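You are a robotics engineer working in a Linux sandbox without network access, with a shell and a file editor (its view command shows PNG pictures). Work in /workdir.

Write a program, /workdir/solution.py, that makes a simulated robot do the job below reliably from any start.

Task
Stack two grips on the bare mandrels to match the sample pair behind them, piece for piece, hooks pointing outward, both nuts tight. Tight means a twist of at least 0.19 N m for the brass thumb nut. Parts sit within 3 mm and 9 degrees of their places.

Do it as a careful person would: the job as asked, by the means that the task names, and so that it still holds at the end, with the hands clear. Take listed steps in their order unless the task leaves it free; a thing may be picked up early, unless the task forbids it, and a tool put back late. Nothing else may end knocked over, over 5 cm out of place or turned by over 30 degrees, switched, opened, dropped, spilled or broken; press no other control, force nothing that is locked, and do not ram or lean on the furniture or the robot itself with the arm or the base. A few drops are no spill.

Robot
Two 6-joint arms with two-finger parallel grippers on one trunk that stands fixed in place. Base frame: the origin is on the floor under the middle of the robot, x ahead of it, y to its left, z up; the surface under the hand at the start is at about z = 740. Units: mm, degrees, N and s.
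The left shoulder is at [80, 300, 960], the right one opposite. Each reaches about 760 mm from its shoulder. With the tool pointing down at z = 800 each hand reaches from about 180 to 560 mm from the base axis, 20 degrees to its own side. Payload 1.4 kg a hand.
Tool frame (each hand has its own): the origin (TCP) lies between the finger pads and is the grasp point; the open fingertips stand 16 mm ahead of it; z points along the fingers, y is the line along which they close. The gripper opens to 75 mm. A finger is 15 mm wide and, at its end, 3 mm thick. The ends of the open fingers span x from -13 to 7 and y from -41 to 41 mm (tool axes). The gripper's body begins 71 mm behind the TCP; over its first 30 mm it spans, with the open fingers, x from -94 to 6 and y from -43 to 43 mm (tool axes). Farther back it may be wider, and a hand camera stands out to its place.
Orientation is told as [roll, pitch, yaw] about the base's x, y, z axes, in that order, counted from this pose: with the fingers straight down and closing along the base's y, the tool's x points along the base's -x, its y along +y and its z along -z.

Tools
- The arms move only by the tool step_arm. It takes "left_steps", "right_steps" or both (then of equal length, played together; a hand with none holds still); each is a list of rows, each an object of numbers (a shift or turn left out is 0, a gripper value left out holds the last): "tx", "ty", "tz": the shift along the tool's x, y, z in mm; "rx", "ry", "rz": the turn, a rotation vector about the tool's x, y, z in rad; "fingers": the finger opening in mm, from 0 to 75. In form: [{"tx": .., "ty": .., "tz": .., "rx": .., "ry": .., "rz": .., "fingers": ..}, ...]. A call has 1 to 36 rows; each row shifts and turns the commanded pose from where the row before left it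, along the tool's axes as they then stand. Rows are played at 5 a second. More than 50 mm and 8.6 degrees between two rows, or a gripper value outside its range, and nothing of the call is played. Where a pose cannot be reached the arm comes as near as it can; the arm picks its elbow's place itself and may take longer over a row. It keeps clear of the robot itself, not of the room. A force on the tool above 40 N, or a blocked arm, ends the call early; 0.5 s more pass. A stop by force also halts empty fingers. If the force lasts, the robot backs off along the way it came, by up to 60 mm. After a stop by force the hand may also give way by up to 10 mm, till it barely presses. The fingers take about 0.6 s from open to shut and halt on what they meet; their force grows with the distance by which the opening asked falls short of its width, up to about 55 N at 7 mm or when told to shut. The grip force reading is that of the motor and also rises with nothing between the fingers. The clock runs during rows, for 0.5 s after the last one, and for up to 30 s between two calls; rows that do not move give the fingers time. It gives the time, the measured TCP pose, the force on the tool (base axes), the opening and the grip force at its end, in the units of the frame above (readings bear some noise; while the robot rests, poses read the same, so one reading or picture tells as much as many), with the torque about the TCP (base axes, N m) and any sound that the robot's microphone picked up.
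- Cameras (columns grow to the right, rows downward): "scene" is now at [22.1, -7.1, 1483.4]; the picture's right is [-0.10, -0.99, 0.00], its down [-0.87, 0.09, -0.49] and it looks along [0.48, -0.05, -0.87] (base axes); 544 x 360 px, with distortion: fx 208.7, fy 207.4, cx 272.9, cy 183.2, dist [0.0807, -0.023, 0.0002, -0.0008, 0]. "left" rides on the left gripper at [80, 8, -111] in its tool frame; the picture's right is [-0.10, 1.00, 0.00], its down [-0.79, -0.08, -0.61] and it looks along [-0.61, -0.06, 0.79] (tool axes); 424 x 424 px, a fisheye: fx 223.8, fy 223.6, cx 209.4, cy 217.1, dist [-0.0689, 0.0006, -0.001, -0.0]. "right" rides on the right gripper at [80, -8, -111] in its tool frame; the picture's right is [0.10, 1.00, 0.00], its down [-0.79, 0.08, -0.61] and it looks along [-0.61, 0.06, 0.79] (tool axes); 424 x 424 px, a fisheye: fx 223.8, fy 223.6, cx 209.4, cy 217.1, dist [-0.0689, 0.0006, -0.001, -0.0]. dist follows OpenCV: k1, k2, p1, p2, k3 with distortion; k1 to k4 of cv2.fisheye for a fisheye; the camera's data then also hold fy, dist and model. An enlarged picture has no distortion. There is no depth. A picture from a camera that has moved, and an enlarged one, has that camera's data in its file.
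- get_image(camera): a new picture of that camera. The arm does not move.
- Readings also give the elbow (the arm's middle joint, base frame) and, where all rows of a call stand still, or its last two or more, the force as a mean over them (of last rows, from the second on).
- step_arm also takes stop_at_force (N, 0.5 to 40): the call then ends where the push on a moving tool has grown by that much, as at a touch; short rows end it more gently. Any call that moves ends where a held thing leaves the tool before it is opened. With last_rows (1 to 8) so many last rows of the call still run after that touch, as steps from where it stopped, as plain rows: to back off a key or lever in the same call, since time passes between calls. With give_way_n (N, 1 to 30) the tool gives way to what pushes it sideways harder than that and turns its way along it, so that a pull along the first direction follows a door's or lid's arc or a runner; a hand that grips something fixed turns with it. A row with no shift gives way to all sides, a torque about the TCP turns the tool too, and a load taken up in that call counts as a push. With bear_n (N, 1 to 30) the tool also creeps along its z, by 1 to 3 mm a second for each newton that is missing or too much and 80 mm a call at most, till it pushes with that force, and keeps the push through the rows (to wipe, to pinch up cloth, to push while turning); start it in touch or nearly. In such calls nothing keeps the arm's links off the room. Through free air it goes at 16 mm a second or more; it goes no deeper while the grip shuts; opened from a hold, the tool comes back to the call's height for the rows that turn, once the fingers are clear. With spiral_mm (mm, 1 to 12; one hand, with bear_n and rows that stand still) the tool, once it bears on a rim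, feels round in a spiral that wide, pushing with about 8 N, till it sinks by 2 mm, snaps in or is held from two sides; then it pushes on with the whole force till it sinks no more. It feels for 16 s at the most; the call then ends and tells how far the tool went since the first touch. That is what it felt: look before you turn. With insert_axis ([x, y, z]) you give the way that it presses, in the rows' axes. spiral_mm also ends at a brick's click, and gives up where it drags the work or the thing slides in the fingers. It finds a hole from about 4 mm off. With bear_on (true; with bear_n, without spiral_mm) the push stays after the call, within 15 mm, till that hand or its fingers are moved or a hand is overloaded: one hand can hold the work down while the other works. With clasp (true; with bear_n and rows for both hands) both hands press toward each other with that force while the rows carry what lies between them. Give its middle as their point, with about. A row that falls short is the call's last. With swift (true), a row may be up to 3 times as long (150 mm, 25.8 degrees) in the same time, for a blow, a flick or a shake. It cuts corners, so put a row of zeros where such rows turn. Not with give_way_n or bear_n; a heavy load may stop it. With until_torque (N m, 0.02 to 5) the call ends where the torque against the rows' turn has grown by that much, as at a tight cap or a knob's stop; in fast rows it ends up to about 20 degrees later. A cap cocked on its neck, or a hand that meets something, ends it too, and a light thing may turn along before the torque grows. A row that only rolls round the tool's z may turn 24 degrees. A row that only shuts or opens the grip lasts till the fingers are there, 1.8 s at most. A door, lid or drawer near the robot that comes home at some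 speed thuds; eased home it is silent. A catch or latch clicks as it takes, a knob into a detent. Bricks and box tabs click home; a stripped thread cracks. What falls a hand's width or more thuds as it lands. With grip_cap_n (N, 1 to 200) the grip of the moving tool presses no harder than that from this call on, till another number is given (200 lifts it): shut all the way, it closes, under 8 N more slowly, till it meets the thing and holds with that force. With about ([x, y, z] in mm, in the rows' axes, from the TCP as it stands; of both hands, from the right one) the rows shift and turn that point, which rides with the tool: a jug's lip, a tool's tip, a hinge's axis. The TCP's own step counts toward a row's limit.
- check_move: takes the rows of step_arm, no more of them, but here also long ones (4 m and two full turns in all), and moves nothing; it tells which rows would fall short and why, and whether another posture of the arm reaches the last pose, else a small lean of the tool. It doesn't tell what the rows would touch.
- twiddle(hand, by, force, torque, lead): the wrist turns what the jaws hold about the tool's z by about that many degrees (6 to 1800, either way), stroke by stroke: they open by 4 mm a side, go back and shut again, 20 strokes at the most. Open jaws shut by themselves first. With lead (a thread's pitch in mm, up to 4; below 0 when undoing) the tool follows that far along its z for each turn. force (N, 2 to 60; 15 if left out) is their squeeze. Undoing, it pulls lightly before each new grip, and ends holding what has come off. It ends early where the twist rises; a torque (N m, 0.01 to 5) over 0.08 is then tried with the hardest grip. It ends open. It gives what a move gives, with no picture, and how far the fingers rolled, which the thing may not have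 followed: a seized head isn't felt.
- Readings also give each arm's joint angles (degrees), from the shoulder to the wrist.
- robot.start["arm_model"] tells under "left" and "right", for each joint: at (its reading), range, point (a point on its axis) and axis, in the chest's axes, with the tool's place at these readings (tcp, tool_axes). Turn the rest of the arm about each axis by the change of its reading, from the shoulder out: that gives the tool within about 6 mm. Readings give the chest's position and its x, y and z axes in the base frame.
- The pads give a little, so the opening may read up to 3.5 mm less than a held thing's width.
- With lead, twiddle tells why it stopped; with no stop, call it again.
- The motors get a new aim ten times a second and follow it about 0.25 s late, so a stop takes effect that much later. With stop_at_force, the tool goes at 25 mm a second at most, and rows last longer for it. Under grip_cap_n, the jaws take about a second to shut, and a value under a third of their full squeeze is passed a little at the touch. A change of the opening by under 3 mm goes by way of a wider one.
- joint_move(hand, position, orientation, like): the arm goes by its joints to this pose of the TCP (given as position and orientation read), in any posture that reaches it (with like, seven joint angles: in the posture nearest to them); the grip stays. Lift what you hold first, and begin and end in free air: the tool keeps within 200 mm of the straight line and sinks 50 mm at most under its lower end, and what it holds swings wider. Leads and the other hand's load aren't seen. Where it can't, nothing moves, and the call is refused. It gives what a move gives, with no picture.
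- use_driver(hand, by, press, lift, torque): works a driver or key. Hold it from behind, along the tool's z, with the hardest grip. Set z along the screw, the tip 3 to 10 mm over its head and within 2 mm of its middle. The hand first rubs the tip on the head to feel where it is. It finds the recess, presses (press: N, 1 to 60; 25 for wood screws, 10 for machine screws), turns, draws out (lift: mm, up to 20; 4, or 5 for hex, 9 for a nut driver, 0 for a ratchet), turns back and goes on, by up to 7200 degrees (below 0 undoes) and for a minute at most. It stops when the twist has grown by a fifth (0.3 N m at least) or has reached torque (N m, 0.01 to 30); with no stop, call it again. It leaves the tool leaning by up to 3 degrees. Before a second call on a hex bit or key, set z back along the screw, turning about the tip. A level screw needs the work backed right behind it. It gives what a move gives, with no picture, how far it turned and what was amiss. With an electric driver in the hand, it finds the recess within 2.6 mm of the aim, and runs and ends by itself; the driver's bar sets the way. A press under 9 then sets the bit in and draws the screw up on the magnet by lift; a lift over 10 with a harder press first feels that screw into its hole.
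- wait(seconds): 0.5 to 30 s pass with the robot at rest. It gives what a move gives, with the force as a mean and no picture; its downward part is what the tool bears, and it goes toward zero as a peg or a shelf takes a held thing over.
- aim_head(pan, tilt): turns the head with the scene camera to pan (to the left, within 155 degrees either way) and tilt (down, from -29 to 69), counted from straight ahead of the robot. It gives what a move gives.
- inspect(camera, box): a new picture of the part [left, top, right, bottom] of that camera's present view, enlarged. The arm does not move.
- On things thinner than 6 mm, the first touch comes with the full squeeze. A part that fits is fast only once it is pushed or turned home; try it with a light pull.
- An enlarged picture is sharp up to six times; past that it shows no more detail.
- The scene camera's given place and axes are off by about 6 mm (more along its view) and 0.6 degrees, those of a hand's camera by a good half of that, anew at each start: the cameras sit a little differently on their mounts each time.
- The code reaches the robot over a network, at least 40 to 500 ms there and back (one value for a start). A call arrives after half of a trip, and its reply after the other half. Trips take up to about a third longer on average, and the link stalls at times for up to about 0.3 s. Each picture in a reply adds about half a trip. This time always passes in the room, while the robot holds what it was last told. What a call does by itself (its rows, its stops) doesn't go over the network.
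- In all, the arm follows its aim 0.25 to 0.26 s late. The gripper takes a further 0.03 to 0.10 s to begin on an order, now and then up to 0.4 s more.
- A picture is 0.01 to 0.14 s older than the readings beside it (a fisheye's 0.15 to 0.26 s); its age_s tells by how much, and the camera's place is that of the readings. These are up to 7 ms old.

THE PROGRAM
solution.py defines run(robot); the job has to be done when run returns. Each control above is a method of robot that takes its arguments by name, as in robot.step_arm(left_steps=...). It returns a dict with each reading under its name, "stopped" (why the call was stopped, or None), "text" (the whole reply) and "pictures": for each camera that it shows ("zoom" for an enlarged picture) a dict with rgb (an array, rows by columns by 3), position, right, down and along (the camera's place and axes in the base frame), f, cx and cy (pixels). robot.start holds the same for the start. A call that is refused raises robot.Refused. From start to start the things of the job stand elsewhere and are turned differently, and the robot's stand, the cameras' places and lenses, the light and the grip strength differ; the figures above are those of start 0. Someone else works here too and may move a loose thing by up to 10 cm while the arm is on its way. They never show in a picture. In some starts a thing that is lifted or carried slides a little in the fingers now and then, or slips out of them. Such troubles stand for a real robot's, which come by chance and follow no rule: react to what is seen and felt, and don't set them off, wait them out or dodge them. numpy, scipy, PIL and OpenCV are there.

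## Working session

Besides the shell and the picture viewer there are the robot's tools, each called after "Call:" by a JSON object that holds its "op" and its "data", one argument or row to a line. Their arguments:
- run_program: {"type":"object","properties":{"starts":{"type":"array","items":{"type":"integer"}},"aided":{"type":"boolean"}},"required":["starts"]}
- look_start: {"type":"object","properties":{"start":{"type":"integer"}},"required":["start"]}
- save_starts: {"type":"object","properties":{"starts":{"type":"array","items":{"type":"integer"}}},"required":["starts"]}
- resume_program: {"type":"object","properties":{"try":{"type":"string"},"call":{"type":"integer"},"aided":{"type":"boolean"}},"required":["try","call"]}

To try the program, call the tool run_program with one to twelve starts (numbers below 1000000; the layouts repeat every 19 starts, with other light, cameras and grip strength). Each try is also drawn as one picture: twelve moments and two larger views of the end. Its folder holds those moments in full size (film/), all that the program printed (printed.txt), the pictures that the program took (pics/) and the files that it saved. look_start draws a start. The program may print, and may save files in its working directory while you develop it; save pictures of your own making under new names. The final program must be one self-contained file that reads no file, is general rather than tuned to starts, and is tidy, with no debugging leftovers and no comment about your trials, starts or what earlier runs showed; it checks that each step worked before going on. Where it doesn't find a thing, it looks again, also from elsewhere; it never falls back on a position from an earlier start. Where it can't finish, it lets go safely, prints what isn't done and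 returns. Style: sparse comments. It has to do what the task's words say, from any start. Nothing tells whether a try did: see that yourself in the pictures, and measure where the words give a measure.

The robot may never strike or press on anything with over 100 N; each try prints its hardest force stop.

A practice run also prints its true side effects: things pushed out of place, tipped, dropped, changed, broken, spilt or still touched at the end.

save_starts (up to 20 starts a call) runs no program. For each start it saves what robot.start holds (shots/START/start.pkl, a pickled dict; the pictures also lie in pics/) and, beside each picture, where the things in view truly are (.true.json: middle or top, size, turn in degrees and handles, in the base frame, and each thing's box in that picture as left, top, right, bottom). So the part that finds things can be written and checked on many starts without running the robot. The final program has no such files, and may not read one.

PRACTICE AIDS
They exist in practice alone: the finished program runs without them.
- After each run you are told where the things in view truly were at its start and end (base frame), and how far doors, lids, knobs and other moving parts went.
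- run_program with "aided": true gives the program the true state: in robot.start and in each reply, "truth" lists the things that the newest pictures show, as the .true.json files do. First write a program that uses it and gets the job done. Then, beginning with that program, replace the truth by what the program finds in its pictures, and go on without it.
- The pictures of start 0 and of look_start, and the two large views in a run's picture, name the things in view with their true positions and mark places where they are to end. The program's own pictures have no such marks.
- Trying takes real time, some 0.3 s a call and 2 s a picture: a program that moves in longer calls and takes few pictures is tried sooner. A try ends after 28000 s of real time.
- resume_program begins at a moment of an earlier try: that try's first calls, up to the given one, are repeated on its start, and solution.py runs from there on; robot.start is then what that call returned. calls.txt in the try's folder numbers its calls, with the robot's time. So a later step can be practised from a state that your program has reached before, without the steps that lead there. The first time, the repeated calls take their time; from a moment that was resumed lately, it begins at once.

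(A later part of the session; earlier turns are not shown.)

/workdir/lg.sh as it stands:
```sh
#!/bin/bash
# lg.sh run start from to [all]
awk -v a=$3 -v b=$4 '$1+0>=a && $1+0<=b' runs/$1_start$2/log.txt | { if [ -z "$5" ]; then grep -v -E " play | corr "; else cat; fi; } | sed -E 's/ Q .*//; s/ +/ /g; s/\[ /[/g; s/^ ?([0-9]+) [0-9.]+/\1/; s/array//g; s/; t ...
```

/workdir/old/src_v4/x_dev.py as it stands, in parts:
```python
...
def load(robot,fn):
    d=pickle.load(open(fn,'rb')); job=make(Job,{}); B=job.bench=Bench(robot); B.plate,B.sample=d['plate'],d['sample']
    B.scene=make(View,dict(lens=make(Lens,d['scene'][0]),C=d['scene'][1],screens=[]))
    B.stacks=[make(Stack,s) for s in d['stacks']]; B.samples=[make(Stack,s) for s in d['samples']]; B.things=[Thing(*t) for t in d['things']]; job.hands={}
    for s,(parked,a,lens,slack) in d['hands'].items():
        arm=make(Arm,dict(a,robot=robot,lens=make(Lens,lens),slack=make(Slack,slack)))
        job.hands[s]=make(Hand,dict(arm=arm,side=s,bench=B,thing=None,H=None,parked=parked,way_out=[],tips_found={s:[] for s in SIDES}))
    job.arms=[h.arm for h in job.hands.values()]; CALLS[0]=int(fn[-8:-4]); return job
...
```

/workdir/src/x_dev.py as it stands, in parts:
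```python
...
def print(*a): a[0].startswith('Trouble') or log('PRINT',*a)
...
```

```bash
cd /workdir && cat src/h_plan.py
```

```text
# ------------------------------------------------------------------ planning

NO_WAY = math.inf
PAD = np.array([[6.0, 0, -8], [6.5, 0, 16], [-6, 0, 15.5], [-26, 0, -8]])
HOVER = 24.0


def strain(margin):
    return 8 * math.exp(-margin / 7) if margin > 3 else NO_WAY


def risk(gap):
    return 14 * math.exp(-gap / 4) if gap > 0.5 else NO_WAY


def grip_pose(thing, T, angle, lean, low, along=0.0):
    """The hand astride a thing that lies at T, its fingertips `low` above the thing's underside."""
    turn = rot("z", yaw_of(T) + angle)
    points = apply(T, thing.body.points) @ turn
    pad = PAD @ tool_axes(0, lean).T
    tip = pad[:, 2].argmin()
    level = pad[tip, 2] + np.clip(np.ptp(points[:, 2]) - low - 1, 3, 8)
    section = np.mean([np.interp(level, edge[:, 2], edge[:, 0]) for edge in (pad[tip::-1], pad[tip:])])
    p = [points[:, 0].mean() + along - section, (points[:, 1].min() + points[:, 1].max()) / 2,
         points[:, 2].min() + low - pad[tip, 2]]
    return pose(turn @ tool_axes(0, lean), turn @ p)


def span(thing, H):
    """A thing's width between the fingers."""
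    return np.ptp(apply(H, thing.body.points)[:, 1])


def pinched(thing, H, width):
    """Whether fingers that far apart can be holding a thing so."""
    points = apply(H, thing.body.points)
    flanks = points[[points[:, 1].argmin(), points[:, 1].argmax()], 1]
    pad = np.array([[x, z] for x in (-4, 4) for z in (-6, 4, 14)])
    return abs(flanks.mean()) < 4 and abs(np.ptp(flanks) - width - 1.5) < 6 \
        and spatial.distance.cdist(pad, points[:, ::2]).min() < 6


def way_in(room, arm, G, thing, H, opening):
    """The cost of coming to G and of leaving it, and the two offsets from G through which that goes."""
    cost = strain(arm.margin(G))
    if cost == NO_WAY:
        return NO_WAY, None
    balls, load = hand_balls(arm.side, round(opening)), load_balls(thing, H)
    gap = room.gap(arm.side, G, balls, True)
    if risk(gap) == NO_WAY:
        return NO_WAY, None
    load = np.c_[apply(G, load[:, :3]), load[:, 3]]
    snug = min(room.gaps(load).min(), 6) - 1
    rise, back = load[:, 2].max() + 45 - G[2, 3], G[:3, 2] / G[2, 2]
    best = NO_WAY, None
    for first, then in ((UP, UP), (UP, back), (back, back)):
        near = 12 * first
        far = near + 8 * first + (rise - 20) * then
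        offsets = (near, (near + far) / 2, far)
        if min(room.gaps(load + [*d, 0]).min() for d in offsets) > snug:
            least = min([gap] + [room.gap(arm.side, shifted(G, d), balls, True) + 0.1 * d[2] for d in offsets])
            clear = room.gap(arm.side, shifted(G, far), balls)
            total = cost + risk(least) + risk(clear - 4) + strain(min(arm.margin(shifted(G, d)) for d in (near, far)))
            if total < best[0]:
                best = total, (near, far)
            if total < cost + risk(gap) + 0.3:
                break
    return best


class Grasp:
    """A way to take hold of a standing thing, with what speaks against it."""

    def __init__(self, arm, thing, angle, lean, low, along, play):
        self.arm, self.thing, self.play = arm, thing, play
        self.style, self.way = (angle, lean, low, along), None
        skew = 0 if thing.kind == NUT else abs(wrap(angle, 180))
        self.cost = (abs(lean - 20) / 15 + max(lean - 44, 0) / 3 + abs(along) / 2 + (10 - play) / 3
                     + min(skew / 12, 3 + (90 - skew) / 12) * (2 if thing.shape == "pommel" else 1)
                     + abs(low - usual_low(thing)) / 10)

    def pose(self, T=None):
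        return grip_pose(self.thing, self.thing.T if T is None else T, *self.style)

    def weigh(self, room, T=None):
        T = self.thing.T if T is None else T
        G = self.pose(T)
        if reach_margin(self.arm.side, G) < -12:
            return NO_WAY
        self.H = inv(G) @ T
        self.opening = min(span(self.thing, self.H) + 2 * self.play, OPEN)
        cost, self.way = way_in(room, self.arm, G, self.thing, self.H, self.opening)
        cost += 6 * sum(alike(X, G, 30, 12) for X in self.arm.failures)
        return self.cost + cost + abs(wrap(heading_of(G) - azimuth(self.arm.side, T[:3, 3]))) / 90


class Tumble(Grasp):
    """A way to take hold of a fallen thing from which a change of lean sets it down with `down` downward."""

    def __init__(self, arm, thing, down, angle, lean, along, play):
        self.arm, self.thing, self.play = arm, thing, play
        self.style, self.way = (down, angle, lean, along), None
        self.cost = abs(lean - 10) / 30 + abs(along) / 3 + (10 - play) / 3
        self.cost += footing(arm.side, thing, inv(self.pose()) @ thing.T, [down])[0]

    def pose(self, T=None):
        T = self.thing.T if T is None else T
        down, angle, lean, along = self.style
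        way, body = T[:3, :3] @ down, self.thing.body
        R = tool_axes(math.degrees(math.atan2(way[1], way[0])) + angle, lean)
        points = apply(T, body.points)
        p = apply(T, core_of(self.thing) + along * np.array(down)) - 9 * R[:, 2]
        p += R[:, 1] * (((points - p) @ R[:, 1]).min() + np.ptp(points @ R[:, 1]) / 2)
        return pose(R, p + UP * max(points[:, 2].min() + 3 - (p + PAD @ R.T)[:, 2].min(), 0))


def core_of(thing):
    return np.array([6.0, 0, 21] if thing.shape == "pommel" else [0, 0, thing.body.height / 2])


def rests(thing):
    """What may point down when a thing is set down; a pommel on its head is righted by way of its back."""
    return [STANDING, (-1, 0, 0) if thing.shape == "pommel" else (0, 0, 1)]


def footing(side, thing, H, downs=()):
    """The best way to set a held thing down: its cost, the level frame under it in the tool's axes, and its rest."""
    balls, points = hand_balls(side, round(span(thing, H) + 16)), apply(H, thing.body.points)
    tips, tipping = balls[:, 2] > -40, math.degrees(math.atan2(13, thing.body.height / 2))
    ways = []
    for down, loss in [(down, 12 * abs(down[0])) for down in downs or rests(thing)] + [(-thing.T[2, :3], 25)]:
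        rest, d = resting(thing.body, down), H[:3, :3] @ down
        ideal, aside = math.degrees(math.atan2(d[0], d[2])), math.degrees(math.asin(np.clip(d[1], -1, 1)))
        for lean in (np.clip(ideal, -42, 58), *range(-42, 59, 4)):
            R, tilt = rot("y", lean - ideal) @ H[:3, :3] @ rest[:3, :3].T, abs(wrap(lean - ideal))
            heights, foot = balls[:, :3] @ R[:, 2] - balls[:, 3], (points @ R[:, 2]).min()
            ground = min(foot, heights[tips].min() - 1)
            cost = (loss + 10 * (tilt / (0.6 * tipping)) ** 2 + tilt / 20 + abs(aside) / 10 + (foot - ground) / 3
                    + risk(heights[~tips].min() - ground - 4))
            ways.append((cost, pose(R, H[:3, 3] + R[:, 2] * (ground - H[:3, 3] @ R[:, 2])), rest))
    return min(ways, key=lambda way: way[0])


def usual_low(thing):
    return {"ring": 3.0, "nut": 3.5, "ferrule": 4.5, "long block": 10.0}.get(thing.shape, 7.0)


LEANS = (10, 20, 25, 30, 35, 40, 44, 48, 51)


def any_grasps(arms, thing):
    if not thing.upright:
        return [Tumble(arm, thing, *style) for arm in arms for style in itertools.product(
            rests(thing), (0, 180), range(-40, 51, 10), (0, -5) if thing.body.height > 20 else (0,), (10, 5))]
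    low, height = usual_low(thing), thing.body.height
    postures = [(lean, low) for lean in (0, *LEANS)]
    if height > 20:
        postures += [(lean, height - 14) for lean in (20, 35, 48, 54, 58)]
    offsets = (0,) if thing.kind == NUT else (0, 4, -4, -7)
    return [Grasp(arm, thing, angle, lean, low, along, play) for arm in arms for angle in range(0, 360, 15)
            for lean, low in postures for along in offsets[:2 if angle % 180 else 4] for play in (10, 5)
            if abs(wrap(yaw_of(thing.T) + angle - azimuth(arm.side, thing.middle))) < 125]


def cheapest(options, weigh, count=1, limit=NO_WAY):
    """The few options of least weight, as pairs of weight and option; none weighs less than its cost."""
    found = []
    for option in sorted(options, key=lambda o: o.cost):
        if option.cost >= (found[-1][0] if len(found) == count else limit):
            break
        weight = weigh(option)
        if weight < limit:
            found = sorted(found + [(weight, option)], key=lambda f: f[0])[:count]
    return found


def threading(room, arm, stack, thing, H, spare=0):
    """The cost of threading a held thing, its yaw on the mandrel and how far it can be lowered."""
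    balls = hand_balls(arm.side, round(span(thing, H) + 12))
    full = TIP_Z - stack.seat(stack.kinds.index(thing.kind, stack.count))
    yaws = {"pommel": (0,), "nut": range(0, 360, 15)}.get(thing.shape, (0, 180))
    best = NO_WAY, None, None
    for yaw in yaws:
        X = stack.foot @ at(z=TIP_Z, yaw=yaw) @ inv(H)
        if reach_margin(arm.side, X) < -12:
            continue
        cost = strain(arm.margin(shifted(X, HOVER * UP)) + 2 - spare) + max(180 - tilt_of(X) - 30, 0) / 2
        if thing.kind == NUT:
            cost += abs(wrap(yaw_of(X) - 90 * SIDES[arm.side])) / 60
        depth = min(full, (64 + H[2, 3]) / max(-H[2, 2], 0.3))
        for d in np.linspace(0, depth, 5):
            low = shifted(X, -d * UP)
            if arm.margin(low) < 2 + spare or room.gap(arm.side, low, balls) < 10 + spare:
                depth = d - depth / 4
                break
        cost += (full - depth) / 30 if depth >= min(full, 40) else NO_WAY
        if cost < best[0]:
            best = cost, yaw, depth
    return best


def direct_grasps(room, arms, stack, thing):
    """The grasps with which a standing thing can go straight onto the stack; their cost includes the threading."""
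    grasps = []
    for arm in arms:
        for lean in LEANS[:-2]:
            for angle in (0,) if thing.kind == NUT else (0, 180):
                low = usual_low(thing)
                cost = threading(room, arm, stack, thing, inv(grip_pose(thing, np.eye(4), angle, lean, low)), 4)[0]
                for turn in range(0, 360, 15) if thing.kind == NUT else (angle,):
                    for along, play in ((0, 10), (0, 5), (4, 5), (-4, 5))[:2 if thing.kind == NUT else 4]:
                        grasps.append(Grasp(arm, thing, turn, lean, low, along, play))
                        grasps[-1].cost += cost
    return [g for g in grasps if g.cost < NO_WAY]


class TipGuess:
    """Odds on where a mandrel's tip truly is, beside the place at which the hand's camera shows it."""

    PLACES = np.mgrid[-4:4.1:0.25, -4:4.1:0.25].reshape(2, -1).T

    def __init__(self, found_before, play):
        self.play = np.array(play)
        likeliest = sum(found_before, np.zeros(2)) / (len(found_before) + 0.7)
        self.odds = np.exp(-np.linalg.norm(self.PLACES - likeliest, axis=1) / 0.7)

    def caught(self, aside):
        return 1 / (1 + (((self.PLACES - aside) / self.play) ** 2).sum(1) ** 2)

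    def best(self):
        return max(self.PLACES, key=lambda aside: self.odds @ self.caught(aside))

    def missed(self, aside):
        self.odds *= 1 - 0.9 * self.caught(aside)


class Spot:
    """A level place on which to put a held thing down."""

    def __init__(self, T, cost):
        self.T, self.cost, self.way = T, cost, None


def awkwardness(side, G):
    p = G[:3, 3]
    return (abs(wrap(heading_of(G) - azimuth(side, p))) / 90) ** 2 + strain(reach_margin(side, G) - 10) \
        + max(350 - math.hypot(p[0] - 60, p[1] - 300 * SIDES[side]), 0) / 25


def put_down(room, plate, arm, thing, H, takers=()):
    """The best free spot for a held thing, if possible one from which one of the `takers` gets it."""
    doubt, foot, rest = footing(arm.side, thing, H)
    takers = sorted((g for g in takers if g.play == 10 and tilt_of(rest) < 1), key=lambda g: g.cost)
    takers = [(g, g.pose(np.eye(4))) for g in takers if thing.kind != NUT or g.style[0] % 90 == 0][:4]
    spots, reach = [], np.linalg.norm(apply(rest, thing.body.points)[:, :2], axis=1).max() + min(doubt, 10)
    for x in range(280, 530, 35):
        for y in plate[1, 3] + np.arange(-440, 441, 40):
            free = room.gaps(np.array([x, y, TABLE_Z, reach]))
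            if free < 22 or math.hypot(x - 60, y - 300 * SIDES[arm.side]) > 640:
                continue
            for yaw in range(0, 360, 30):
                T = at(x, y, TABLE_Z, yaw)
                cost = awkwardness(arm.side, T @ inv(foot)) + 40 / free + abs(y - plate[1, 3]) / 400
                if cost < NO_WAY:
                    onward = min([g.cost + awkwardness(g.arm.side, T @ G) for g, G in takers] + [40])
                    spots.append(Spot(T, cost + onward * bool(takers)))

    def weigh(spot):
        cost, spot.way = way_in(room, arm, spot.T @ inv(foot), thing, H, span(thing, H) + 16)
        if takers and cost < NO_WAY:
            cost += min([g.weigh(room, spot.T) - g.cost for g, _ in takers] + [40])
        return spot.cost + cost

    spots.sort(key=lambda s: s.cost)
    return (cheapest(spots[:80], weigh) or cheapest(spots[80::7], weigh) or [(NO_WAY, None)])[0]


def drag_way(room, arms, thing):
    """The best way to draw a thing to where it can be grasped: arm, first and last pose, and offset to come by."""
    top = apply(thing.T, thing.body.points)
    top = top[top[:, 2] > top[:, 2].max() - 3].mean(0)
    tips = np.vstack([body.V[-2:].reshape(-1, 3) for body in FINGERS.values()])
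    load = np.c_[apply(thing.T, thing.body.points[::3]), np.zeros(len(thing.body.points[::3]))]
    snug = min(room.gaps(load).min() - 1, 5)
    postures = []
    for arm in arms:
        for aside, lean, roll, beyond in itertools.product((0, -20, 20, -50, 50), (0, 20, 40, 50, 55, 59, 63),
                                                           range(-90, 91, 30), (4, -5)):
            R = tool_axes(azimuth(arm.side, top) + aside, lean) @ rot("z", roll)
            low = tips @ R.T
            G = pose(R, top + beyond * outward(arm.side, top) - low[low[:, 2] < low[:, 2].min() + 1].mean(0))
            back = 30 * unit(UP - outward(arm.side, top))
            cost = min(arm.margin(G), arm.margin(shifted(G, back)))
            cost = strain(cost + 1) + lean / 30 + abs(roll) / 90 + abs(aside) / 50 + (4 - beyond) * 0.7
            if cost < NO_WAY:
                postures.append((cost + risk(room.gap(arm.side, G, hand_balls(arm.side, 0)) - 3), arm, G, back))
    postures = sorted((p for p in postures if p[0] < NO_WAY), key=lambda p: p[0])[:12]
    best = NO_WAY, None
    for turn in range(0, 360, 30) if postures else ():
        d = rot("z", turn) @ [70.0, 0, 0]
        steps = [d * t for t in (0.25, 0.5, 0.75, 1)]
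        if min(room.gaps(load + [*s, 0]).min() for s in steps) < snug:
            continue
        for cost, arm, G, back in postures:
            cost += strain(arm.margin(shifted(G, d))) + 2 * d @ outward(arm.side, top) / 70
            cost += risk(min(room.gap(arm.side, shifted(G, s), hand_balls(arm.side, 0)) for s in steps) - 3)
            if cost < best[0]:
                there = Thing(thing.kind, shifted(thing.T, d))
                cost += (cheapest(any_grasps(arms, there), lambda g: g.weigh(room), limit=15) or [(30,)])[0][0]
                best = min(best, (cost, (arm, G, shifted(G, d), back)), key=lambda b: b[0])
                break
    return best[1]


def nut_grip(stack, heading, lean):
    T = stack.piece(-1)[1]
    return grip_pose(Thing(NUT, T), T, heading - yaw_of(T), lean, 5.0)


def off_nut(stack, heading, lean):
    return shifted(nut_grip(stack, heading, lean), rot("z", heading) @ [-35, 0, 12])


def nut_stroke(room, arms, stack):
    """The arm, its lean, and the first and last heading of the best stroke for turning a nut down."""
    best = -NO_WAY, None
    for arm in arms:
        for lean in (15, 20, 25, 30, 35):
            first = None
            for heading in range(120, -121, -5):
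                G = nut_grip(stack, heading, lean)
                if arm.margin(G) > 9 and room.gap(arm.side, G, hand_balls(arm.side, 44)) > 12:
                    first = heading if first is None else min(first, heading + 150)
                    if first - heading >= 45:
                        best = max(best, (first - heading - 1.5 * lean, (arm, lean, first, heading)), key=lambda b: b[0])
                else:
                    first = None
    return best[1]
```

```bash
cd /workdir && W=260 ./lg.sh 035 79 245 340 | grep -v -E "aside|sunk|stroke|take up False 24 \[\]$|piece \(" | head -50; echo ------; W=260 ./lg.sh 035 77 95 330 | grep -v -E "aside|sunk|stroke|take up False 24|piece \(" | head -70
```

```text
246 see dark long block True 0.63 tilt 0 off [1.3 -0.5 -1.3 -0.3 -0.3 -0.2] -> [1.5 -0.6 -0.2] d0061
252 held 0.64 moved [-0.6 1.5 2.4 -0.3 -0. -1.5] d0062
252 THREAD dark long block left
253 SLIP injected dark long block [281. 23.2 804.3] 9 24
255 TROUBLE injected
256 let go [299.2 38.8 824. ]
264 SURVEY 13 missing [('dark', 'long block')] [('steel ferrule', 264, -41, 43)] TRUTH [('dark grip block', 413, -157, 16, 96)]
271 take up False 24 [('dark long block', 357, 167, 14, 'tilt 81')]
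275 take up False 24 [('dark long block', 357, 167, 14, 'tilt 81')]
277 take up False 24 [('dark long block', 357, 167, 14, 'tilt 81')]
281 take up False 24 [('dark long block', 357, 167, 14, 'tilt 81'), ('dark long block', 491, 155, 10, 'tilt 82'), ('dark long block', 500, 155, 9, 'tilt 82')]
283 take up False 24 [('dark long block', 357, 167, 14, 'tilt 81'), ('dark long block', 491, 155, 10, 'tilt 82'), ('dark long block', 500, 155, 9, 'tilt 82')]
287 take up False 24 [('dark long block', 357, 167, 14, 'tilt 81'), ('dark long block', 491, 155, 10, 'tilt 82'), ('dark long block', 500, 155, 9, 'tilt 82')]
291 take up False 24 [('dark long block', 357, 167, 14, 'tilt 81'), ('dark long block', 491, 155, 10, 'tilt 82'), ('dark long block', 500, 155, 9, 'tilt 82')]
295 take up False 24 [('dark long block', 357, 167, 14, 'tilt 81'), ('dark long block', 491, 155, 10, 'tilt 82'), ('dark long block', 500, 155, 9, 'tilt 82')]
299 take up False 24 [('dark long block', 357, 167, 14, 'tilt 81'), ('dark long block', 491, 155, 10, 'tilt 82'), ('dark long block', 500, 155, 9, 'tilt 82')]
303 take up False 24 [('dark long block', 357, 167, 14, 'tilt 81'), ('dark long block', 491, 155, 10, 'tilt 82'), ('dark long block', 500, 155, 9, 'tilt 82')]
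307 take up False 24 [('dark long block', 357, 167, 14, 'tilt 81'), ('dark long block', 491, 155, 10, 'tilt 82'), ('dark long block', 500, 155, 9, 'tilt 82')]
311 take up False 24 [('dark long block', 357, 167, 14, 'tilt 81'), ('dark long block', 491, 155, 10, 'tilt 82'), ('dark long block', 500, 155, 9, 'tilt 82')]
313 take up False 24 [('dark long block', 357, 167, 14, 'tilt 81'), ('dark long block', 491, 155, 10, 'tilt 82'), ('dark long block', 500, 155, 9, 'tilt 82')]
317 take up False 24 [('dark long block', 357, 167, 14, 'tilt 81'), ('dark long block', 491, 155, 10, 'tilt 82'), ('dark long block', 500, 155, 9, 'tilt 82')]
319 take up False 24 [('dark long block', 357, 167, 14, 'tilt 81'), ('dark long block', 491, 155, 10, 'tilt 82'), ('dark long block', 500, 155, 9, 'tilt 82')]
323 take up False 24 [('dark long block', 357, 167, 14, 'tilt 81'), ('dark long block', 491, 155, 10, 'tilt 82'), ('dark long block', 500, 155, 9, 'tilt 82')]
327 take up False 24 [('dark long block', 357, 167, 14, 'tilt 81'), ('dark long block', 491, 155, 10, 'tilt 82'), ('dark long block', 500, 155, 9, 'tilt 82')]
327 take up True 8 [('dark long block', 357, 167, 14, 'tilt 81'), ('dark long block', 491, 155, 10, 'tilt 82'), ('dark long block', 500, 155, 9, 'tilt 82')]
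327 STEP real 1058 [3, 0]
327 PICK left dark long block [490.9 175.4] 0 TUMBLE ((0, 0, 1), 180, -40, 0) 10 way (([-0.1, 10.1, 12. ]), ([-0.3, 45.7, 54.5]))
329 see dark long block True 0.36 tilt 77 off [12.7 -1.7 1.9 -5.4 0.1 -0. ] -> [12.7 -0.6 -0. ] d0111
332 see dark long block False 0.25 tilt 77 off [8.2 -1.1 4.6 0.2 1. -0.1] -> [0. 0. 0.] d0112
332 TROUBLE the dark long block is not where it was
333 let go None
------
95 threaded True
95 STEP real 188 [0, 2]
95 PICK left pale short block [471.6 469.7] 7 (0, 20, 7.0, 0) 10 way (([0., 0., 12.]), ([0. , 0. , 48.7]))
97 see pale short block True 0.56 tilt 0 off [0.5 2.5 0.2 0. 0.5 -4. ] -> [0.5 2. -4. ] d0031
99 see pale short block True 0.41 tilt 1 off [-0.8 -0.3 1.2 0.5 0.2 1.9] -> [-0.8 -0.4 1.9] d0032
105 held 0.52 moved [1.2 -1.3 0.4 0.1 0.4 -1.8] d0033
105 THREAD pale short block right
106 SLIP injected pale short block [470.6 374.9 928.2] 16 28
108 TROUBLE injected
109 let go [468.9 352.3 929. ]
117 SURVEY 15 missing [] [('pale short block', 796, 652, 33, 'tilt 89')] TRUTH [('pale grip block', 794, 642, 755, 85)]
117 take up True 8 []
117 STEP real 286 [0, 2]
117 PICK left pale short block [278.8 584. ] -150 (180, 20, 7.0, 0) 10 way (([0., 0., 12.]), ([0. , 0. , 48.7]))
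120 see pale short block True 0.51 tilt 1 off [-0.4 4.3 -1.2 -0.5 -0.7 0.8] -> [-0.3 2.8 0.8] d0034
122 see pale short block True 0.36 tilt 0 off [-0.5 0.4 -0.8 -0. -0.2 0.1] -> [-0.4 0.2 0.1] d0035
130 held 0.50 moved [-0. -0. -0.1 -0.6 -0.2 -0.2] d0036
130 THREAD pale short block right
132 held 0.49 moved [-1.5 -0.7 0.7 0. 0. -0.1] d0037
133 fixture True 0.50 (first 0.50 n1) off [-0.7 -1.8 0.5 -0.6 0.3 -0.4] ['d0038', 'd0039']
135 held 0.53 moved [-0.1 0.2 -0. 0. 0.1 0.1] d0040
136 fixture True 0.54 (first 0.54 n1) off [0.2 -0.2 0.9 0.2 0.1 -0.1] ['d0041', 'd0042']
143 caught True [0.3 -0.3 -12.6]
145 let go [445.2 243.8 830. ]
148 threaded True
148 STEP real 327 [0, 3]
148 PICK left black ring [389.7 583.3] 89 (0, 20, 3.0, 0) 10 way (([0., 0., 12.]), ([0. , 0. , 32.7]))
151 see black ring True 0.56 tilt 0 off [2.9 2.2 0.3 0. 0.3 0.6] -> [2.2 1.5 0.6] d0044
153 see black ring True 0.59 tilt 0 off [1.1 1.3 0.6 0.2 0.2 1.1] -> [1.1 1.4 1.1] d0045
158 held 0.66 moved [0.3 0.9 -0.4 0.1 -0. -1.4] d0046
158 THREAD black ring right
161 held 0.68 moved [2. -0.1 0.7 -0. -0. -0.7] d0047
162 fixture True 0.51 (first 0.51 n1) off [-0.3 -1.7 0.6 -0.8 0.2 -0.2] ['d0048', 'd0049']
164 held 0.67 moved [0.2 -0.2 -0.4 -0.1 -0.1 0.2] d0050
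165 fixture True 0.54 (first 0.54 n1) off [0.3 -0.2 1.2 -0.5 0. -0.1] ['d0051', 'd0052']
167 caught True [0.4 -0.2 -13.4]
169 let go [445.3 244.9 834.1]
172 threaded True
172 STEP real 363 [0, 4]
172 PICK left brass ferrule [266.7 708.3] -3 (0, 20, 4.5, 0) 10 way (([0., 0., 12.]), ([0. , 0. , 39.2]))
174 see brass ferrule True 0.54 tilt 1 off [-3. 2.3 0.1 -0.1 0.8 -3.1] -> [-2.2 2. -3.1] d0054
176 see brass ferrule True 0.49 tilt 1 off [-0.6 -0.1 1.3 0.5 0.9 0.6] -> [-0.4 -0.2 0.6] d0055
181 held 0.66 moved [1.7 0.4 0.4 0.7 0.6 -0.1] d0056
181 THREAD brass ferrule left
182 SLIP injected brass ferrule [434.3 362.6 934.2] 36 37
184 TROUBLE injected
185 let go [443.1 365.1 924.8]
193 SURVEY 12 missing [('brass', 'ferrule')] [('black ring', 322, 172, 48), ('pale short block', 796, 652, 33, 'tilt 89')] TRUTH [('pale grip block', 794, 642, 755, 85)]
230 take up True 24 [('brass ferrule', 676, 368, 8, 'plate'), ('brass ferrule', 668, 359, 8, 'tilt 36'), ('brass ferrule', 487, -144, 23), ('brass ferrule', 537, -84, 10, 'tilt 26'), ('brass ferrule', 485, -139, 28), ('brass ferrule', 381, 59, 8)]
230 STEP real 814 [0, 4]
230 PICK right brass ferrule [485.1 -139.8] 164 (225, 20, 4.5, 0) 10 way (([0., 0., 12.]), ([0. , 0. , 39.2]))
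232 see brass ferrule False 0.24 tilt 0 off [0.2 7.2 -4.3 -0. -0.3 5.1] -> [0. 0. 0.] d0102
232 TROUBLE the brass ferrule is not where it was
233 let go None
241 SURVEY 12 missing [('brass', 'ferrule')] [('black ring', 322, 172, 48), ('pale short block', 796, 652, 33, 'tilt 89')] TRUTH [('pale grip block', 794, 642, 755, 85)]
280 take up True 8 [('brass ferrule', 418, 158, 8, 'tilt 43'), ('brass ferrule', 380, 58, 9), ('brass ferrule', 484, -139, 12)]
280 STEP real 1328 [0, 4]
281 PICK right brass ferrule [484. -139.1] 164 (210, 20, 4.5, 0) 10 way (([0., 0., 12.]), ([0. , 0. , 39.2]))
284 see brass ferrule False 0.24 tilt 0 off [1.6 5.4 -4. -0.1 -0.3 4.7] -> [0. 0. 0.] d0151
284 TROUBLE the brass ferrule is not where it was
285 let go None
293 SURVEY 12 missing [('brass', 'ferrule')] [('black ring', 322, 172, 48), ('pale short block', 796, 652, 33, 'tilt 89')] TRUTH [('pale grip block', 794, 642, 755, 85)]
```

```bash
cd /workdir && cat summ.py | head -40; grep -n -i "brass" runs/035_start77/printed.txt | head; tail -c 2500 runs/035_start77/printed.txt; ls runs/035_start77/film | head -20; W=200 ./lg.sh 035 77 184 230 | grep piece
```

```text
import sys,glob,re,collections
for d in sorted(glob.glob('runs/%s_start*'%sys.argv[1])):
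    if len(sys.argv)>2 and d.split('start')[1] not in sys.argv[2:]: continue
    L=open(d+'/log.txt').read().splitlines()
    c=lambda p:sum(p in l for l in L)
    print('==',d[5:],'picks',c('PICK'),'puts',c('PUT'),'thread',c('THREAD'),'miss',c('MISS'),'stuck',c('sunk False'),'strokes',c('stroke'),'drag',c('DRAG'),'|',L[-1][:80])
    seen=collections.OrderedDict()
    for l in L:
        if 'TROUBLE' in l or 'CRASH' in l or ('!!' in l and 'torque' not in l) or 'threaded False' in l or re.match(r'\w*Error',l):
            seen.setdefault(l[12:].strip()[:110],[]).append(l[:4].strip())
    for k,v in seen.items(): print('    ',k,'@',','.join(v[:6]),'x%d'%len(v) if len(v)>6 else '')
00_0s.png
01_63s.png
02_136s.png
03_229s.png
04_413s.png
05_690s.png
06_963s.png
07_1263s.png
08_1568s.png
09_1932s.png
10_2405s.png
11_2895s.png
193 piece ('brass', 'ferrule') gain 0 0.00 d0058
193 piece ('brass', 'ferrule') gain -18 0.52 d0060
193 piece ('brass', 'ferrule') gain 0 0.00 d0062
193 piece ('brass', 'ferrule') gain 0 0.00 d0064
193 piece ('brass', 'ferrule') gain -15 0.48 d0066
193 piece ('brass', 'ferrule') gain -7 0.42 d0068
196 piece ('brass', 'ferrule') gain -17 0.49 d0070
198 piece ('brass', 'ferrule') gain -21 0.49 d0072
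200 piece ('brass', 'ferrule') gain -15 0.49 d0074
202 piece ('brass', 'ferrule') gain -19 0.39 d0076
204 piece ('brass', 'ferrule') gain -20 0.32 d0078
206 piece ('brass', 'ferrule') gain -19 0.47 d0080
208 piece ('brass', 'ferrule') gain -3 0.46 d0082
210 piece ('brass', 'ferrule') gain -15 0.40 d0084
212 piece ('brass', 'ferrule') gain 0 0.68 d0086
214 piece ('brass', 'ferrule') gain 0 0.54 d0088
216 piece ('brass', 'ferrule') gain 0 0.49 d0090
218 piece ('brass', 'ferrule') gain 0 0.59 d0092
220 piece ('brass', 'ferrule') gain 0 0.00 d0094
222 piece ('brass', 'ferrule') gain 0 0.00 d0096
224 piece ('brass', 'ferrule') gain 0 0.00 d0098
228 piece ('brass', 'ferrule') gain 0 0.16 d0100
```

```bash
cd /workdir && export OMP_NUM_THREADS=1; python3 mont.py /tmp/m.png 3 1.0 runs/035_start77/d0060.jpg runs/035_start77/d0070.jpg runs/035_start77/d0072.jpg runs/035_start77/d0074.jpg runs/035_start77/d0076.jpg runs/035_start77/d0082.jpg; python3 - <<'E'
import pickle,glob
f=sorted(glob.glob('/workdir/runs/035_start77/k*_find*.pkl'))
print(len(f))
import collections
seen={}
for p in f[:40]:
    d=pickle.load(open(p,'rb'))
    for t in d['truth'] or []:
        if 'brass' in t['name']: seen.setdefault((t['name'],tuple(map(int,t['centre'])),t['tilt']),p[-22:])
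for k,v in seen.items(): print(k,v)
E
```

```text
256
('brass ferrule', (177, 144, 748), 180) art77/k0193_find56.pkl
('brass end ring', (497, -137, 744), 0) art77/k0193_find56.pkl
('brass thumb nut', (394, 71, 746), 0) art77/k0193_find56.pkl
```

View /tmp/m.png

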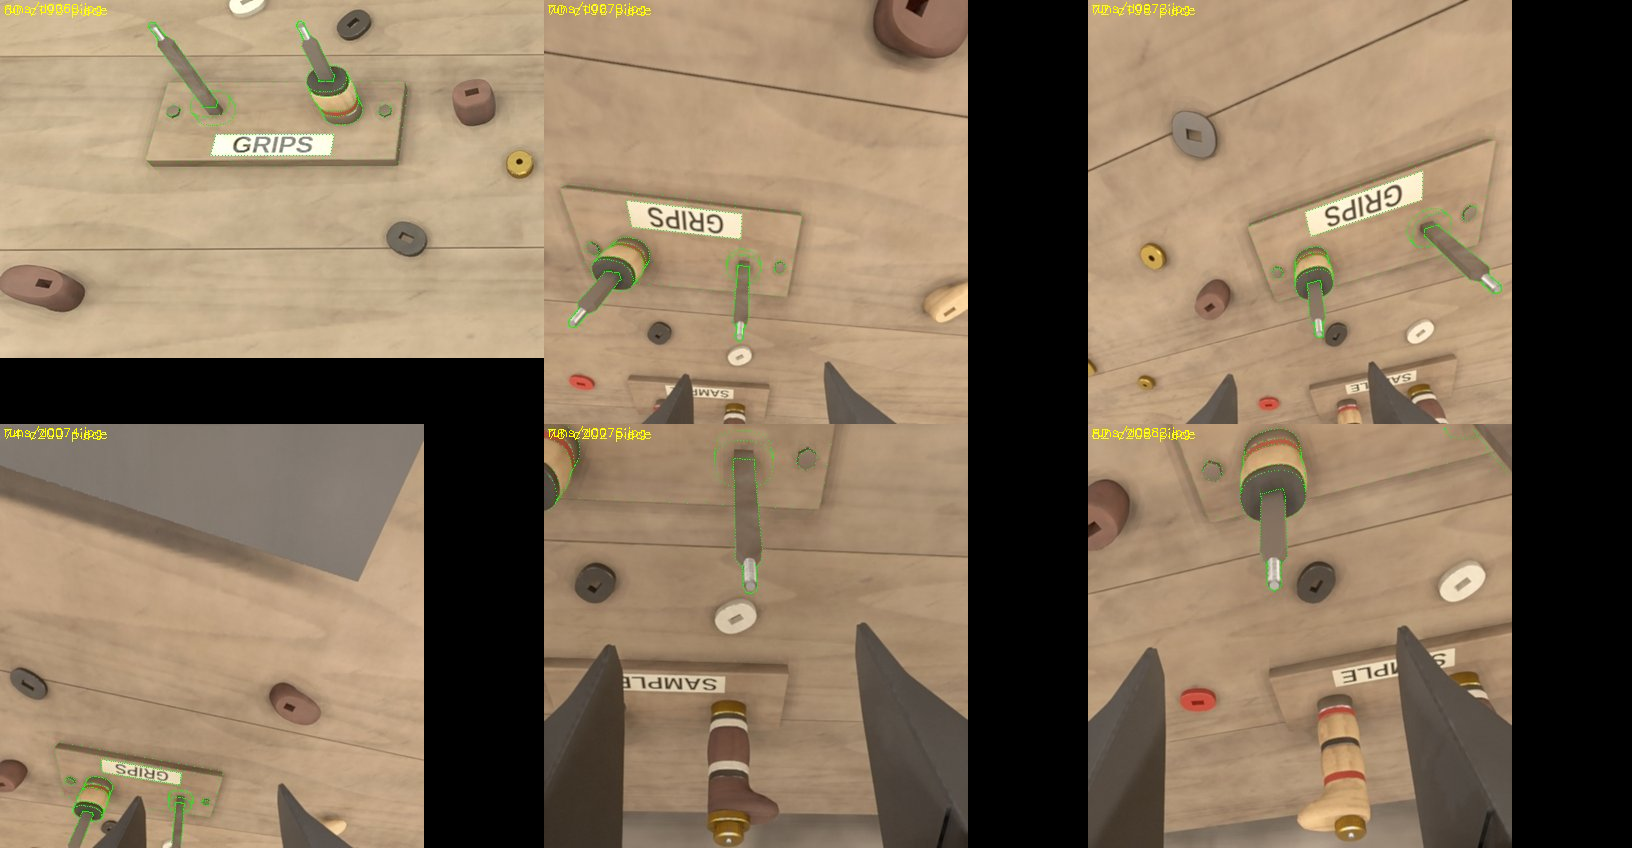

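```bash
cd /workdir && W=210 ./lg.sh 035 75 548 760 | grep -v -E "aside|sunk|stroke|take up False 24|piece \(|STEP|let go None" | head -80
```

```text
549 held 0.62 moved [-2.1 -1. 1.3 0. 0.2 -0.2] d0128
549 THREAD brass ferrule left
550 SLIP injected brass ferrule [440.1 -15. 903.4] 9 15
552 TROUBLE injected
553 let go [458. 13.1 944.9]
561 SURVEY 8 missing [('brass', 'ferrule')] [] TRUTH [('brass ferrule', 199, -20, 754, 90)]
566 take up True 24 [('brass ferrule', 201, -23, 35, 'tilt 90')]
567 DRAG right brass ferrule [205.3 -19.8 782.9] [266. -54.8 782.9]
570 see brass ferrule False 0.03 tilt 90 off [-0.1 -0. 0.2 0. 0.1 0. ] -> [0. 0. 0.] d0144
570 TROUBLE the brass ferrule is not where it was
579 SURVEY 8 missing [('brass', 'ferrule')] [] TRUTH [('brass ferrule', 199, -20, 754, 90)]
646 take up True 8 [('brass ferrule', 200, -24, 20, 'tilt 91'), ('brass ferrule', 198, -21, 22, 'tilt 90'), ('brass ferrule', 461, -347, 8, 'tilt 88')]
646 DRAG right brass ferrule [200.8 -18.2 783.1] [261.4 -53.2 783.1]
648 see brass ferrule False 0.03 tilt 90 off [-0.3 -0. 1.1 0.1 0.1 0. ] -> [0. 0. 0.] d0193
648 TROUBLE the brass ferrule is not where it was
657 SURVEY 8 missing [('brass', 'ferrule')] [] TRUTH [('brass ferrule', 199, -20, 754, 90)]
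692 take up True 24 [('brass ferrule', 200, -24, 11, 'tilt 90'), ('brass ferrule', 200, -21, 13, 'tilt 90'), ('brass ferrule', 459, -235, 23), ('brass ferrule', 450, -354, 11, 'tilt 24'), ('brass ferrule', 450,
692 PICK right brass ferrule [450.9 -244.2] 2 (30, 20, 4.5, 0) 10 way (([0., 0., 12.]), ([0. , 0. , 39.2]))
694 see brass ferrule True 0.38 tilt 1 off [7.9 6.6 -5.6 -0.4 0.4 6.7] -> [7.6 6.3 6.7] d0225
697 see brass ferrule True 0.32 tilt 0 off [0.9 0.1 -5.5 -0.2 0.1 -0.1] -> [0.5 0. -0.1] d0226
703 held 0.48 moved [5. 2.6 -8.3 -1.3 -0. 2.4] d0227
703 PUT brass ferrule
705 held 0.55 moved [0.6 0.7 0.1 0.5 -0.2 -0. ] d0228
707 let go [348.7 -53.3 734.9]
709 put at [348.7 -53.3] tilt 0 True
710 PICK left brass ferrule [348.7 -53.3] -30 (0, 35, 4.5, 0) 10 way (([0., 0., 12.]), ([0. , 0. , 39.7]))
713 see brass ferrule True 0.37 tilt 0 off [-1.7 -3.3 -6.2 0.2 0.1 0.1] -> [-0.7 -3.4 0.1] d0229
715 see brass ferrule True 0.29 tilt 0 off [-0.1 0. -5.1 -0.4 -0.2 0.5] -> [-1. 0.3 0.5] d0230
720 held 0.39 moved [0.3 0.1 -4.1 -0.1 1. -1. ] d0231
720 THREAD brass ferrule left
722 held 0.58 moved [5.4 -0.9 -1.1 0.2 -1.1 1.4] d0232
723 fixture True 0.45 (first 0.45 n5) off [2.5 -1. 2.5 -0.7 0.3 1.3] ['d0233', 'd0234']
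725 held 0.55 moved [0.2 -0.3 -0.5 0. -0. -0.3] d0235
726 fixture True 0.50 (first 0.50 n1) off [-1.1 0.5 -0.5 0.4 0.4 -0.1] ['d0236', 'd0237']
733 caught True [0.9 -0.2 -9.7]
735 let go [497.9 5.2 793. ]
738 TROUBLE the brass ferrule is not on its mandrel
747 SURVEY 7 missing [('brass', 'ferrule'), ('brass', 'ring')] [] TRUTH [('brass ferrule', 199, -20, 754, 90)]
```

```bash
cd /workdir && grep -n "THREAD brass nut" runs/035_start74/log.txt; cat src/g_room.py; sed -n 95,152p src/a_geom.py
```

```text
772: 518 1080.1 THREAD brass nut right
1252: 863 1864.9 THREAD brass nut left
1277: 885 1932.1 THREAD brass nut left


# -------------------------------------------------------------- keeping clear

# Balls that fill a finger: z, radius, and their x.
FINGER_BALLS = [(15, 1.5, (6, 0, -5)), (8, 2.2, (5, -1, -6, -10)), (0, 3, (3.5, -3, -10, -16)),
                (-9, 4, (2, -6, -14, -22)), (-20, 6, (0, -10, -20, -31)), (-33, 8.5, (-2, -15, -28, -41)),
                (-48, 11, (-5, -22, -39, -56)), (-62, 13, (-7, -25, -44, -63, -82))]
CAMERA = np.array([87.0, 8.0, -120.0])


@functools.lru_cache(maxsize=None)
def hand_balls(side, opening):
    """Rows of x, y, z and radius that fill the hand, in the tool's frame."""
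    camera = CAMERA * [1, SIDES[side], 1]
    balls = [(x, s * (opening / 2 + r), z, r) for z, r, xs in FINGER_BALLS for x in xs for s in (1, -1)]
    balls += [(x, y, -85, 14) for x in (-8, -32, -56, -80) for y in (-29, 0, 29)]
    balls += [(-89, y, -67, 7) for y in range(-36, 37, 9)]
    balls += [(-44, 0, z, 31) for z in (-115, -145)] + [(*camera, 16)]
    balls += [(x, camera[1], -122, 8) for x in range(-5, 75, 13)]
    return np.array(balls, float)


def load_balls(thing, H):
    """The same for a held thing."""
    points = apply(H, thing.body.V[:, ::4].reshape(-1, 3))
    return np.c_[points, np.zeros(len(points))]


def arm_balls(side, T):
    _, p, axes = chain(side, joints_for(side, T)[0])
    motor = SIDES[side] * axes[4]
    return np.array([(*p[4], 36), (*(p[4] + 40 * motor), 36), (*(p[4] + 80 * motor), 38), (*p[3], 42),
                     *((*(p[3] + (p[2] - p[3]) * t), 42) for t in (0.2, 0.4))])


def prism(body, T):
    """A body as an upright prism with rounded corners: middle, yaw, core half sizes, rounding and top."""
    points, R = apply(T, body.points), rot("z", yaw_of(T) if abs(T[2, 0]) < 0.8 else heading_of(T))[:2, :2]
    flat = points[:, :2] @ R
    half = np.ptp(flat, axis=0) / 2
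    rounding = 0.7 * half.min() if len(points) > 12 else 0.0
    return [*(R @ (flat.min(0) + half)), *R[:, 0], *(half - rounding), rounding, points[:, 2].max()]


ROBOT = [[60, 300, 1, 0, 0, 0, 85, 1020], [60, -300, 1, 0, 0, 0, 85, 1020], [10, 0, 1, 0, 0, 0, 70, 1500],
         [0, 0, 1, 0, 168, 450, 0, 858]]


class Room:
    """What the hand must keep off."""

    def __init__(self, items):
        self.prisms = np.array(ROBOT + [prism(body, T) for body, T in items], float)

    def gaps(self, balls):
        """The distance of each ball from the nearest prism."""
        x, y, c, s, a, b, rounding, top = self.prisms.T
        dx, dy = balls[..., 0, None] - x, balls[..., 1, None] - y
        side = np.hypot(np.maximum(abs(c * dx + s * dy) - a, 0), np.maximum(abs(c * dy - s * dx) - b, 0)) - rounding
        over = balls[..., 2, None] - top
        distance = np.hypot(np.maximum(side, 0), np.maximum(over, 0)) + np.minimum(np.maximum(side, over), 0)
        return distance.min(-1) - balls[..., 3]

    def gap(self, side, T, balls, spare_tips=False):
        """The least distance of the arm and the balls that ride on its tool from the prisms and the bench."""
        placed = np.vstack([np.c_[apply(T, balls[:, :3]), balls[:, 3]], arm_balls(side, T)])
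        height = placed[:, 2] - placed[:, 3] - TABLE_Z
        if spare_tips:
            height[:len(balls)][balls[:, 2] > -40] = np.inf
        return min(self.gaps(placed).min(), height.min())


def azimuth(side, p):
    return math.degrees(math.atan2(p[1] - 300 * SIDES[side], p[0] - 60))


def outward(side, p):
    return unit([p[0] - 60, p[1] - 300 * SIDES[side], 0.0])


def round_about(side, bearing, radius, z, lean):
    return pose(tool_axes(bearing, lean), [60, 300 * SIDES[side], z] + rot("z", bearing) @ [radius, 0, 0])


def stations(side, T, scatter):
    """Postures to pass through on the way from or to T, with `scatter` more of them at random."""
    p, q, out = T[:3, 3], joints_for(side, T)[0], []
    for rise in (0, 40, 90, 150, 210):
        ways = (shifted(T, rise * UP - pull * outward(side, p)) for pull in range(0 if rise else 80, 260, 10))
        out += [X for X in ways if reach_margin(side, X) > 10 and X[2, 3] < 1020][:1]
    out += [round_about(side, azimuth(side, p), 340, z, 15) for z in (830, 970)]
    out = [joints_for(side, X)[0] for X in out] + [q + [0, -a, 0, a / 2, 0, 0] for a in (8, 16, 26)]
    out += list(q + [0, -12, 5, 0, 0, 0] + np.random.default_rng(0).normal(0, [7, 9, 12, 12, 12, 20], (scatter, 6)))
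    return [q for q in out if np.all(q > Q_LOW + 3) and np.all(q < Q_HIGH - 3) and q[2] > 26 and wrist_room(q) > 5]


def route(room, side, A, B, balls, laden=False):
    """Poses from A to B that keep clear of the room, low ones if the hand is laden; None if there are none."""
    for scatter, clearance in ((0, 24), (25, 18), (60, 10)):
        nodes = [joints_for(side, T)[0] for T in (A, B)] + stations(side, A, scatter) + stations(side, B, scatter)
        poses = shortest_way(room, side, nodes, balls, clearance, laden)
        if poses:
            return poses[:-1] + [B]
    return None


def shortest_way(room, side, nodes, balls, clearance, laden):
    """The way from the first posture to the second over any of the others."""
    poses = [chain(side, q)[0] for q in nodes]
    places, gaps = [T[:3, 3] for T in poses], [room.gap(side, T, balls) for T in poses]

    def needed(p):
        ends = [(gaps[k] - 3, np.linalg.norm(p - places[k])) for k in (0, 1)]
        return min([clearance] + [max(gap + 0.15 * way, min(gap + 0.6 * way, 4)) for gap, way in ends])

    def length(i, k):
        return max(np.linalg.norm(places[i] - places[k]), 4.5 * np.abs(nodes[i] - nodes[k]).max())

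    def leg(i, k):
        way = []
        for t in np.linspace(0, 1, int(length(i, k) / 14) + 2)[1:]:
            way.append(chain(side, nodes[i] + (nodes[k] - nodes[i]) * t)[0])
            if room.gap(side, way[-1], balls) < needed(way[-1][:3, 3]):
                return None
        return way

    free = {k for k, gap in enumerate(gaps) if gap >= needed(places[k])}
    reached, queue, last, cost = {0: []}, [], 0, 0.0
    while last != 1:
        for k in free - set(reached):
            height = (places[last][2] + places[k][2]) / 2 - TABLE_Z
            total = cost + 30 + length(last, k) * (1 + laden * height / 80)
            heapq.heappush(queue, (total + length(k, 1), total, last, k))
        way = None
        while not way:
            if not queue:
                return None
            _, cost, i, last = heapq.heappop(queue)
            way = None if last in reached else leg(i, last)
        reached[last] = reached[i] + way
    return reached[1]


# -------------------------------------------------------------- kinematics

UPPER, FORE, WRIST = 264.0, math.hypot(60.0, 245.0), 74.0
FORE_BEND = math.degrees(math.atan2(60.0, 245.0))
HAND = np.array([44.0, 0.0, 166.3])
Q_LOW = np.array([-148.0, -38.0, 2.0, -88.0, 2.0, -118.0])
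Q_HIGH = np.array([173.0, 118.0, 165.0, 88.0, 178.0, 118.0])


def chain(side, q):
    """Tool pose, and a point and the axis of each of the six joints."""
    s = -SIDES[side]
    p0 = np.array([60.0, -300.0 * s, 960.0])
    R = rot("z", s * q[0])
    across = R[:, 1]
    p1 = p0 + 20.0 * R[:, 0]
    R = R @ rot("y", q[1])
    p2 = p1 + UPPER * R[:, 2]
    R = R @ rot("y", q[2])
    p3 = p2 + R @ [-60.0, 0.0, 245.0]
    R = R @ rot("y", q[3])
    p4 = p3 + WRIST * R[:, 2]
    a4 = s * R[:, 0]
    R = R @ rot("x", s * (q[4] - 90.0)) @ rot("z", s * q[5])
    return (pose(R, p4 + R @ HAND), np.array([p0, p1, p2, p3, p4, p4]),
            np.array([s * UP, across, across, across, a4, s * R[:, 2]]))


def joints_for(side, T):
    """Joint angles for a tool pose, elbow up, and the arm's spare length in mm."""
    s = -SIDES[side]
    R = T[:3, :3]
    w = T[:3, 3] - R @ HAND - [60.0, -300.0 * s, 960.0]
    turn = math.degrees(math.atan2(w[1], w[0]))
    L = rot("z", -turn) @ R
    swing = -math.degrees(math.asin(max(-1.0, min(1.0, L[1, 2]))))
    pitch = math.degrees(math.atan2(L[0, 2], L[2, 2])) % 360.0
    roll = math.degrees(math.atan2(L[1, 0], L[1, 1]))
    r = math.hypot(w[0], w[1]) - 20.0 - WRIST * math.sin(math.radians(pitch))
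    h = w[2] - WRIST * math.cos(math.radians(pitch))
    d = math.hypot(r, h)
    bend = math.acos(max(-1.0, min(1.0, (d * d - UPPER ** 2 - FORE ** 2) / (2 * UPPER * FORE))))
    lift = math.degrees(math.atan2(r, h) - math.atan2(FORE * math.sin(bend), UPPER + FORE * math.cos(bend)))
    elbow = math.degrees(bend) + FORE_BEND
    return np.array([s * turn, lift, elbow, pitch - lift - elbow, 90.0 + s * swing, s * roll]), UPPER + FORE - d


def wrist_room(q):
    """How much farther the wrist bends; that is the less, the more the arm is stretched."""
    return 79 + 0.2 * (q[2] - q[1]) - q[3]


def reach_margin(side, T):
    """Distance to the nearest limit, in degrees of a joint or mm of stretch."""
    q, spare = joints_for(side, T)
    return min(spare, (q - Q_LOW).min(), (Q_HIGH - q).min(), wrist_room(q))
```

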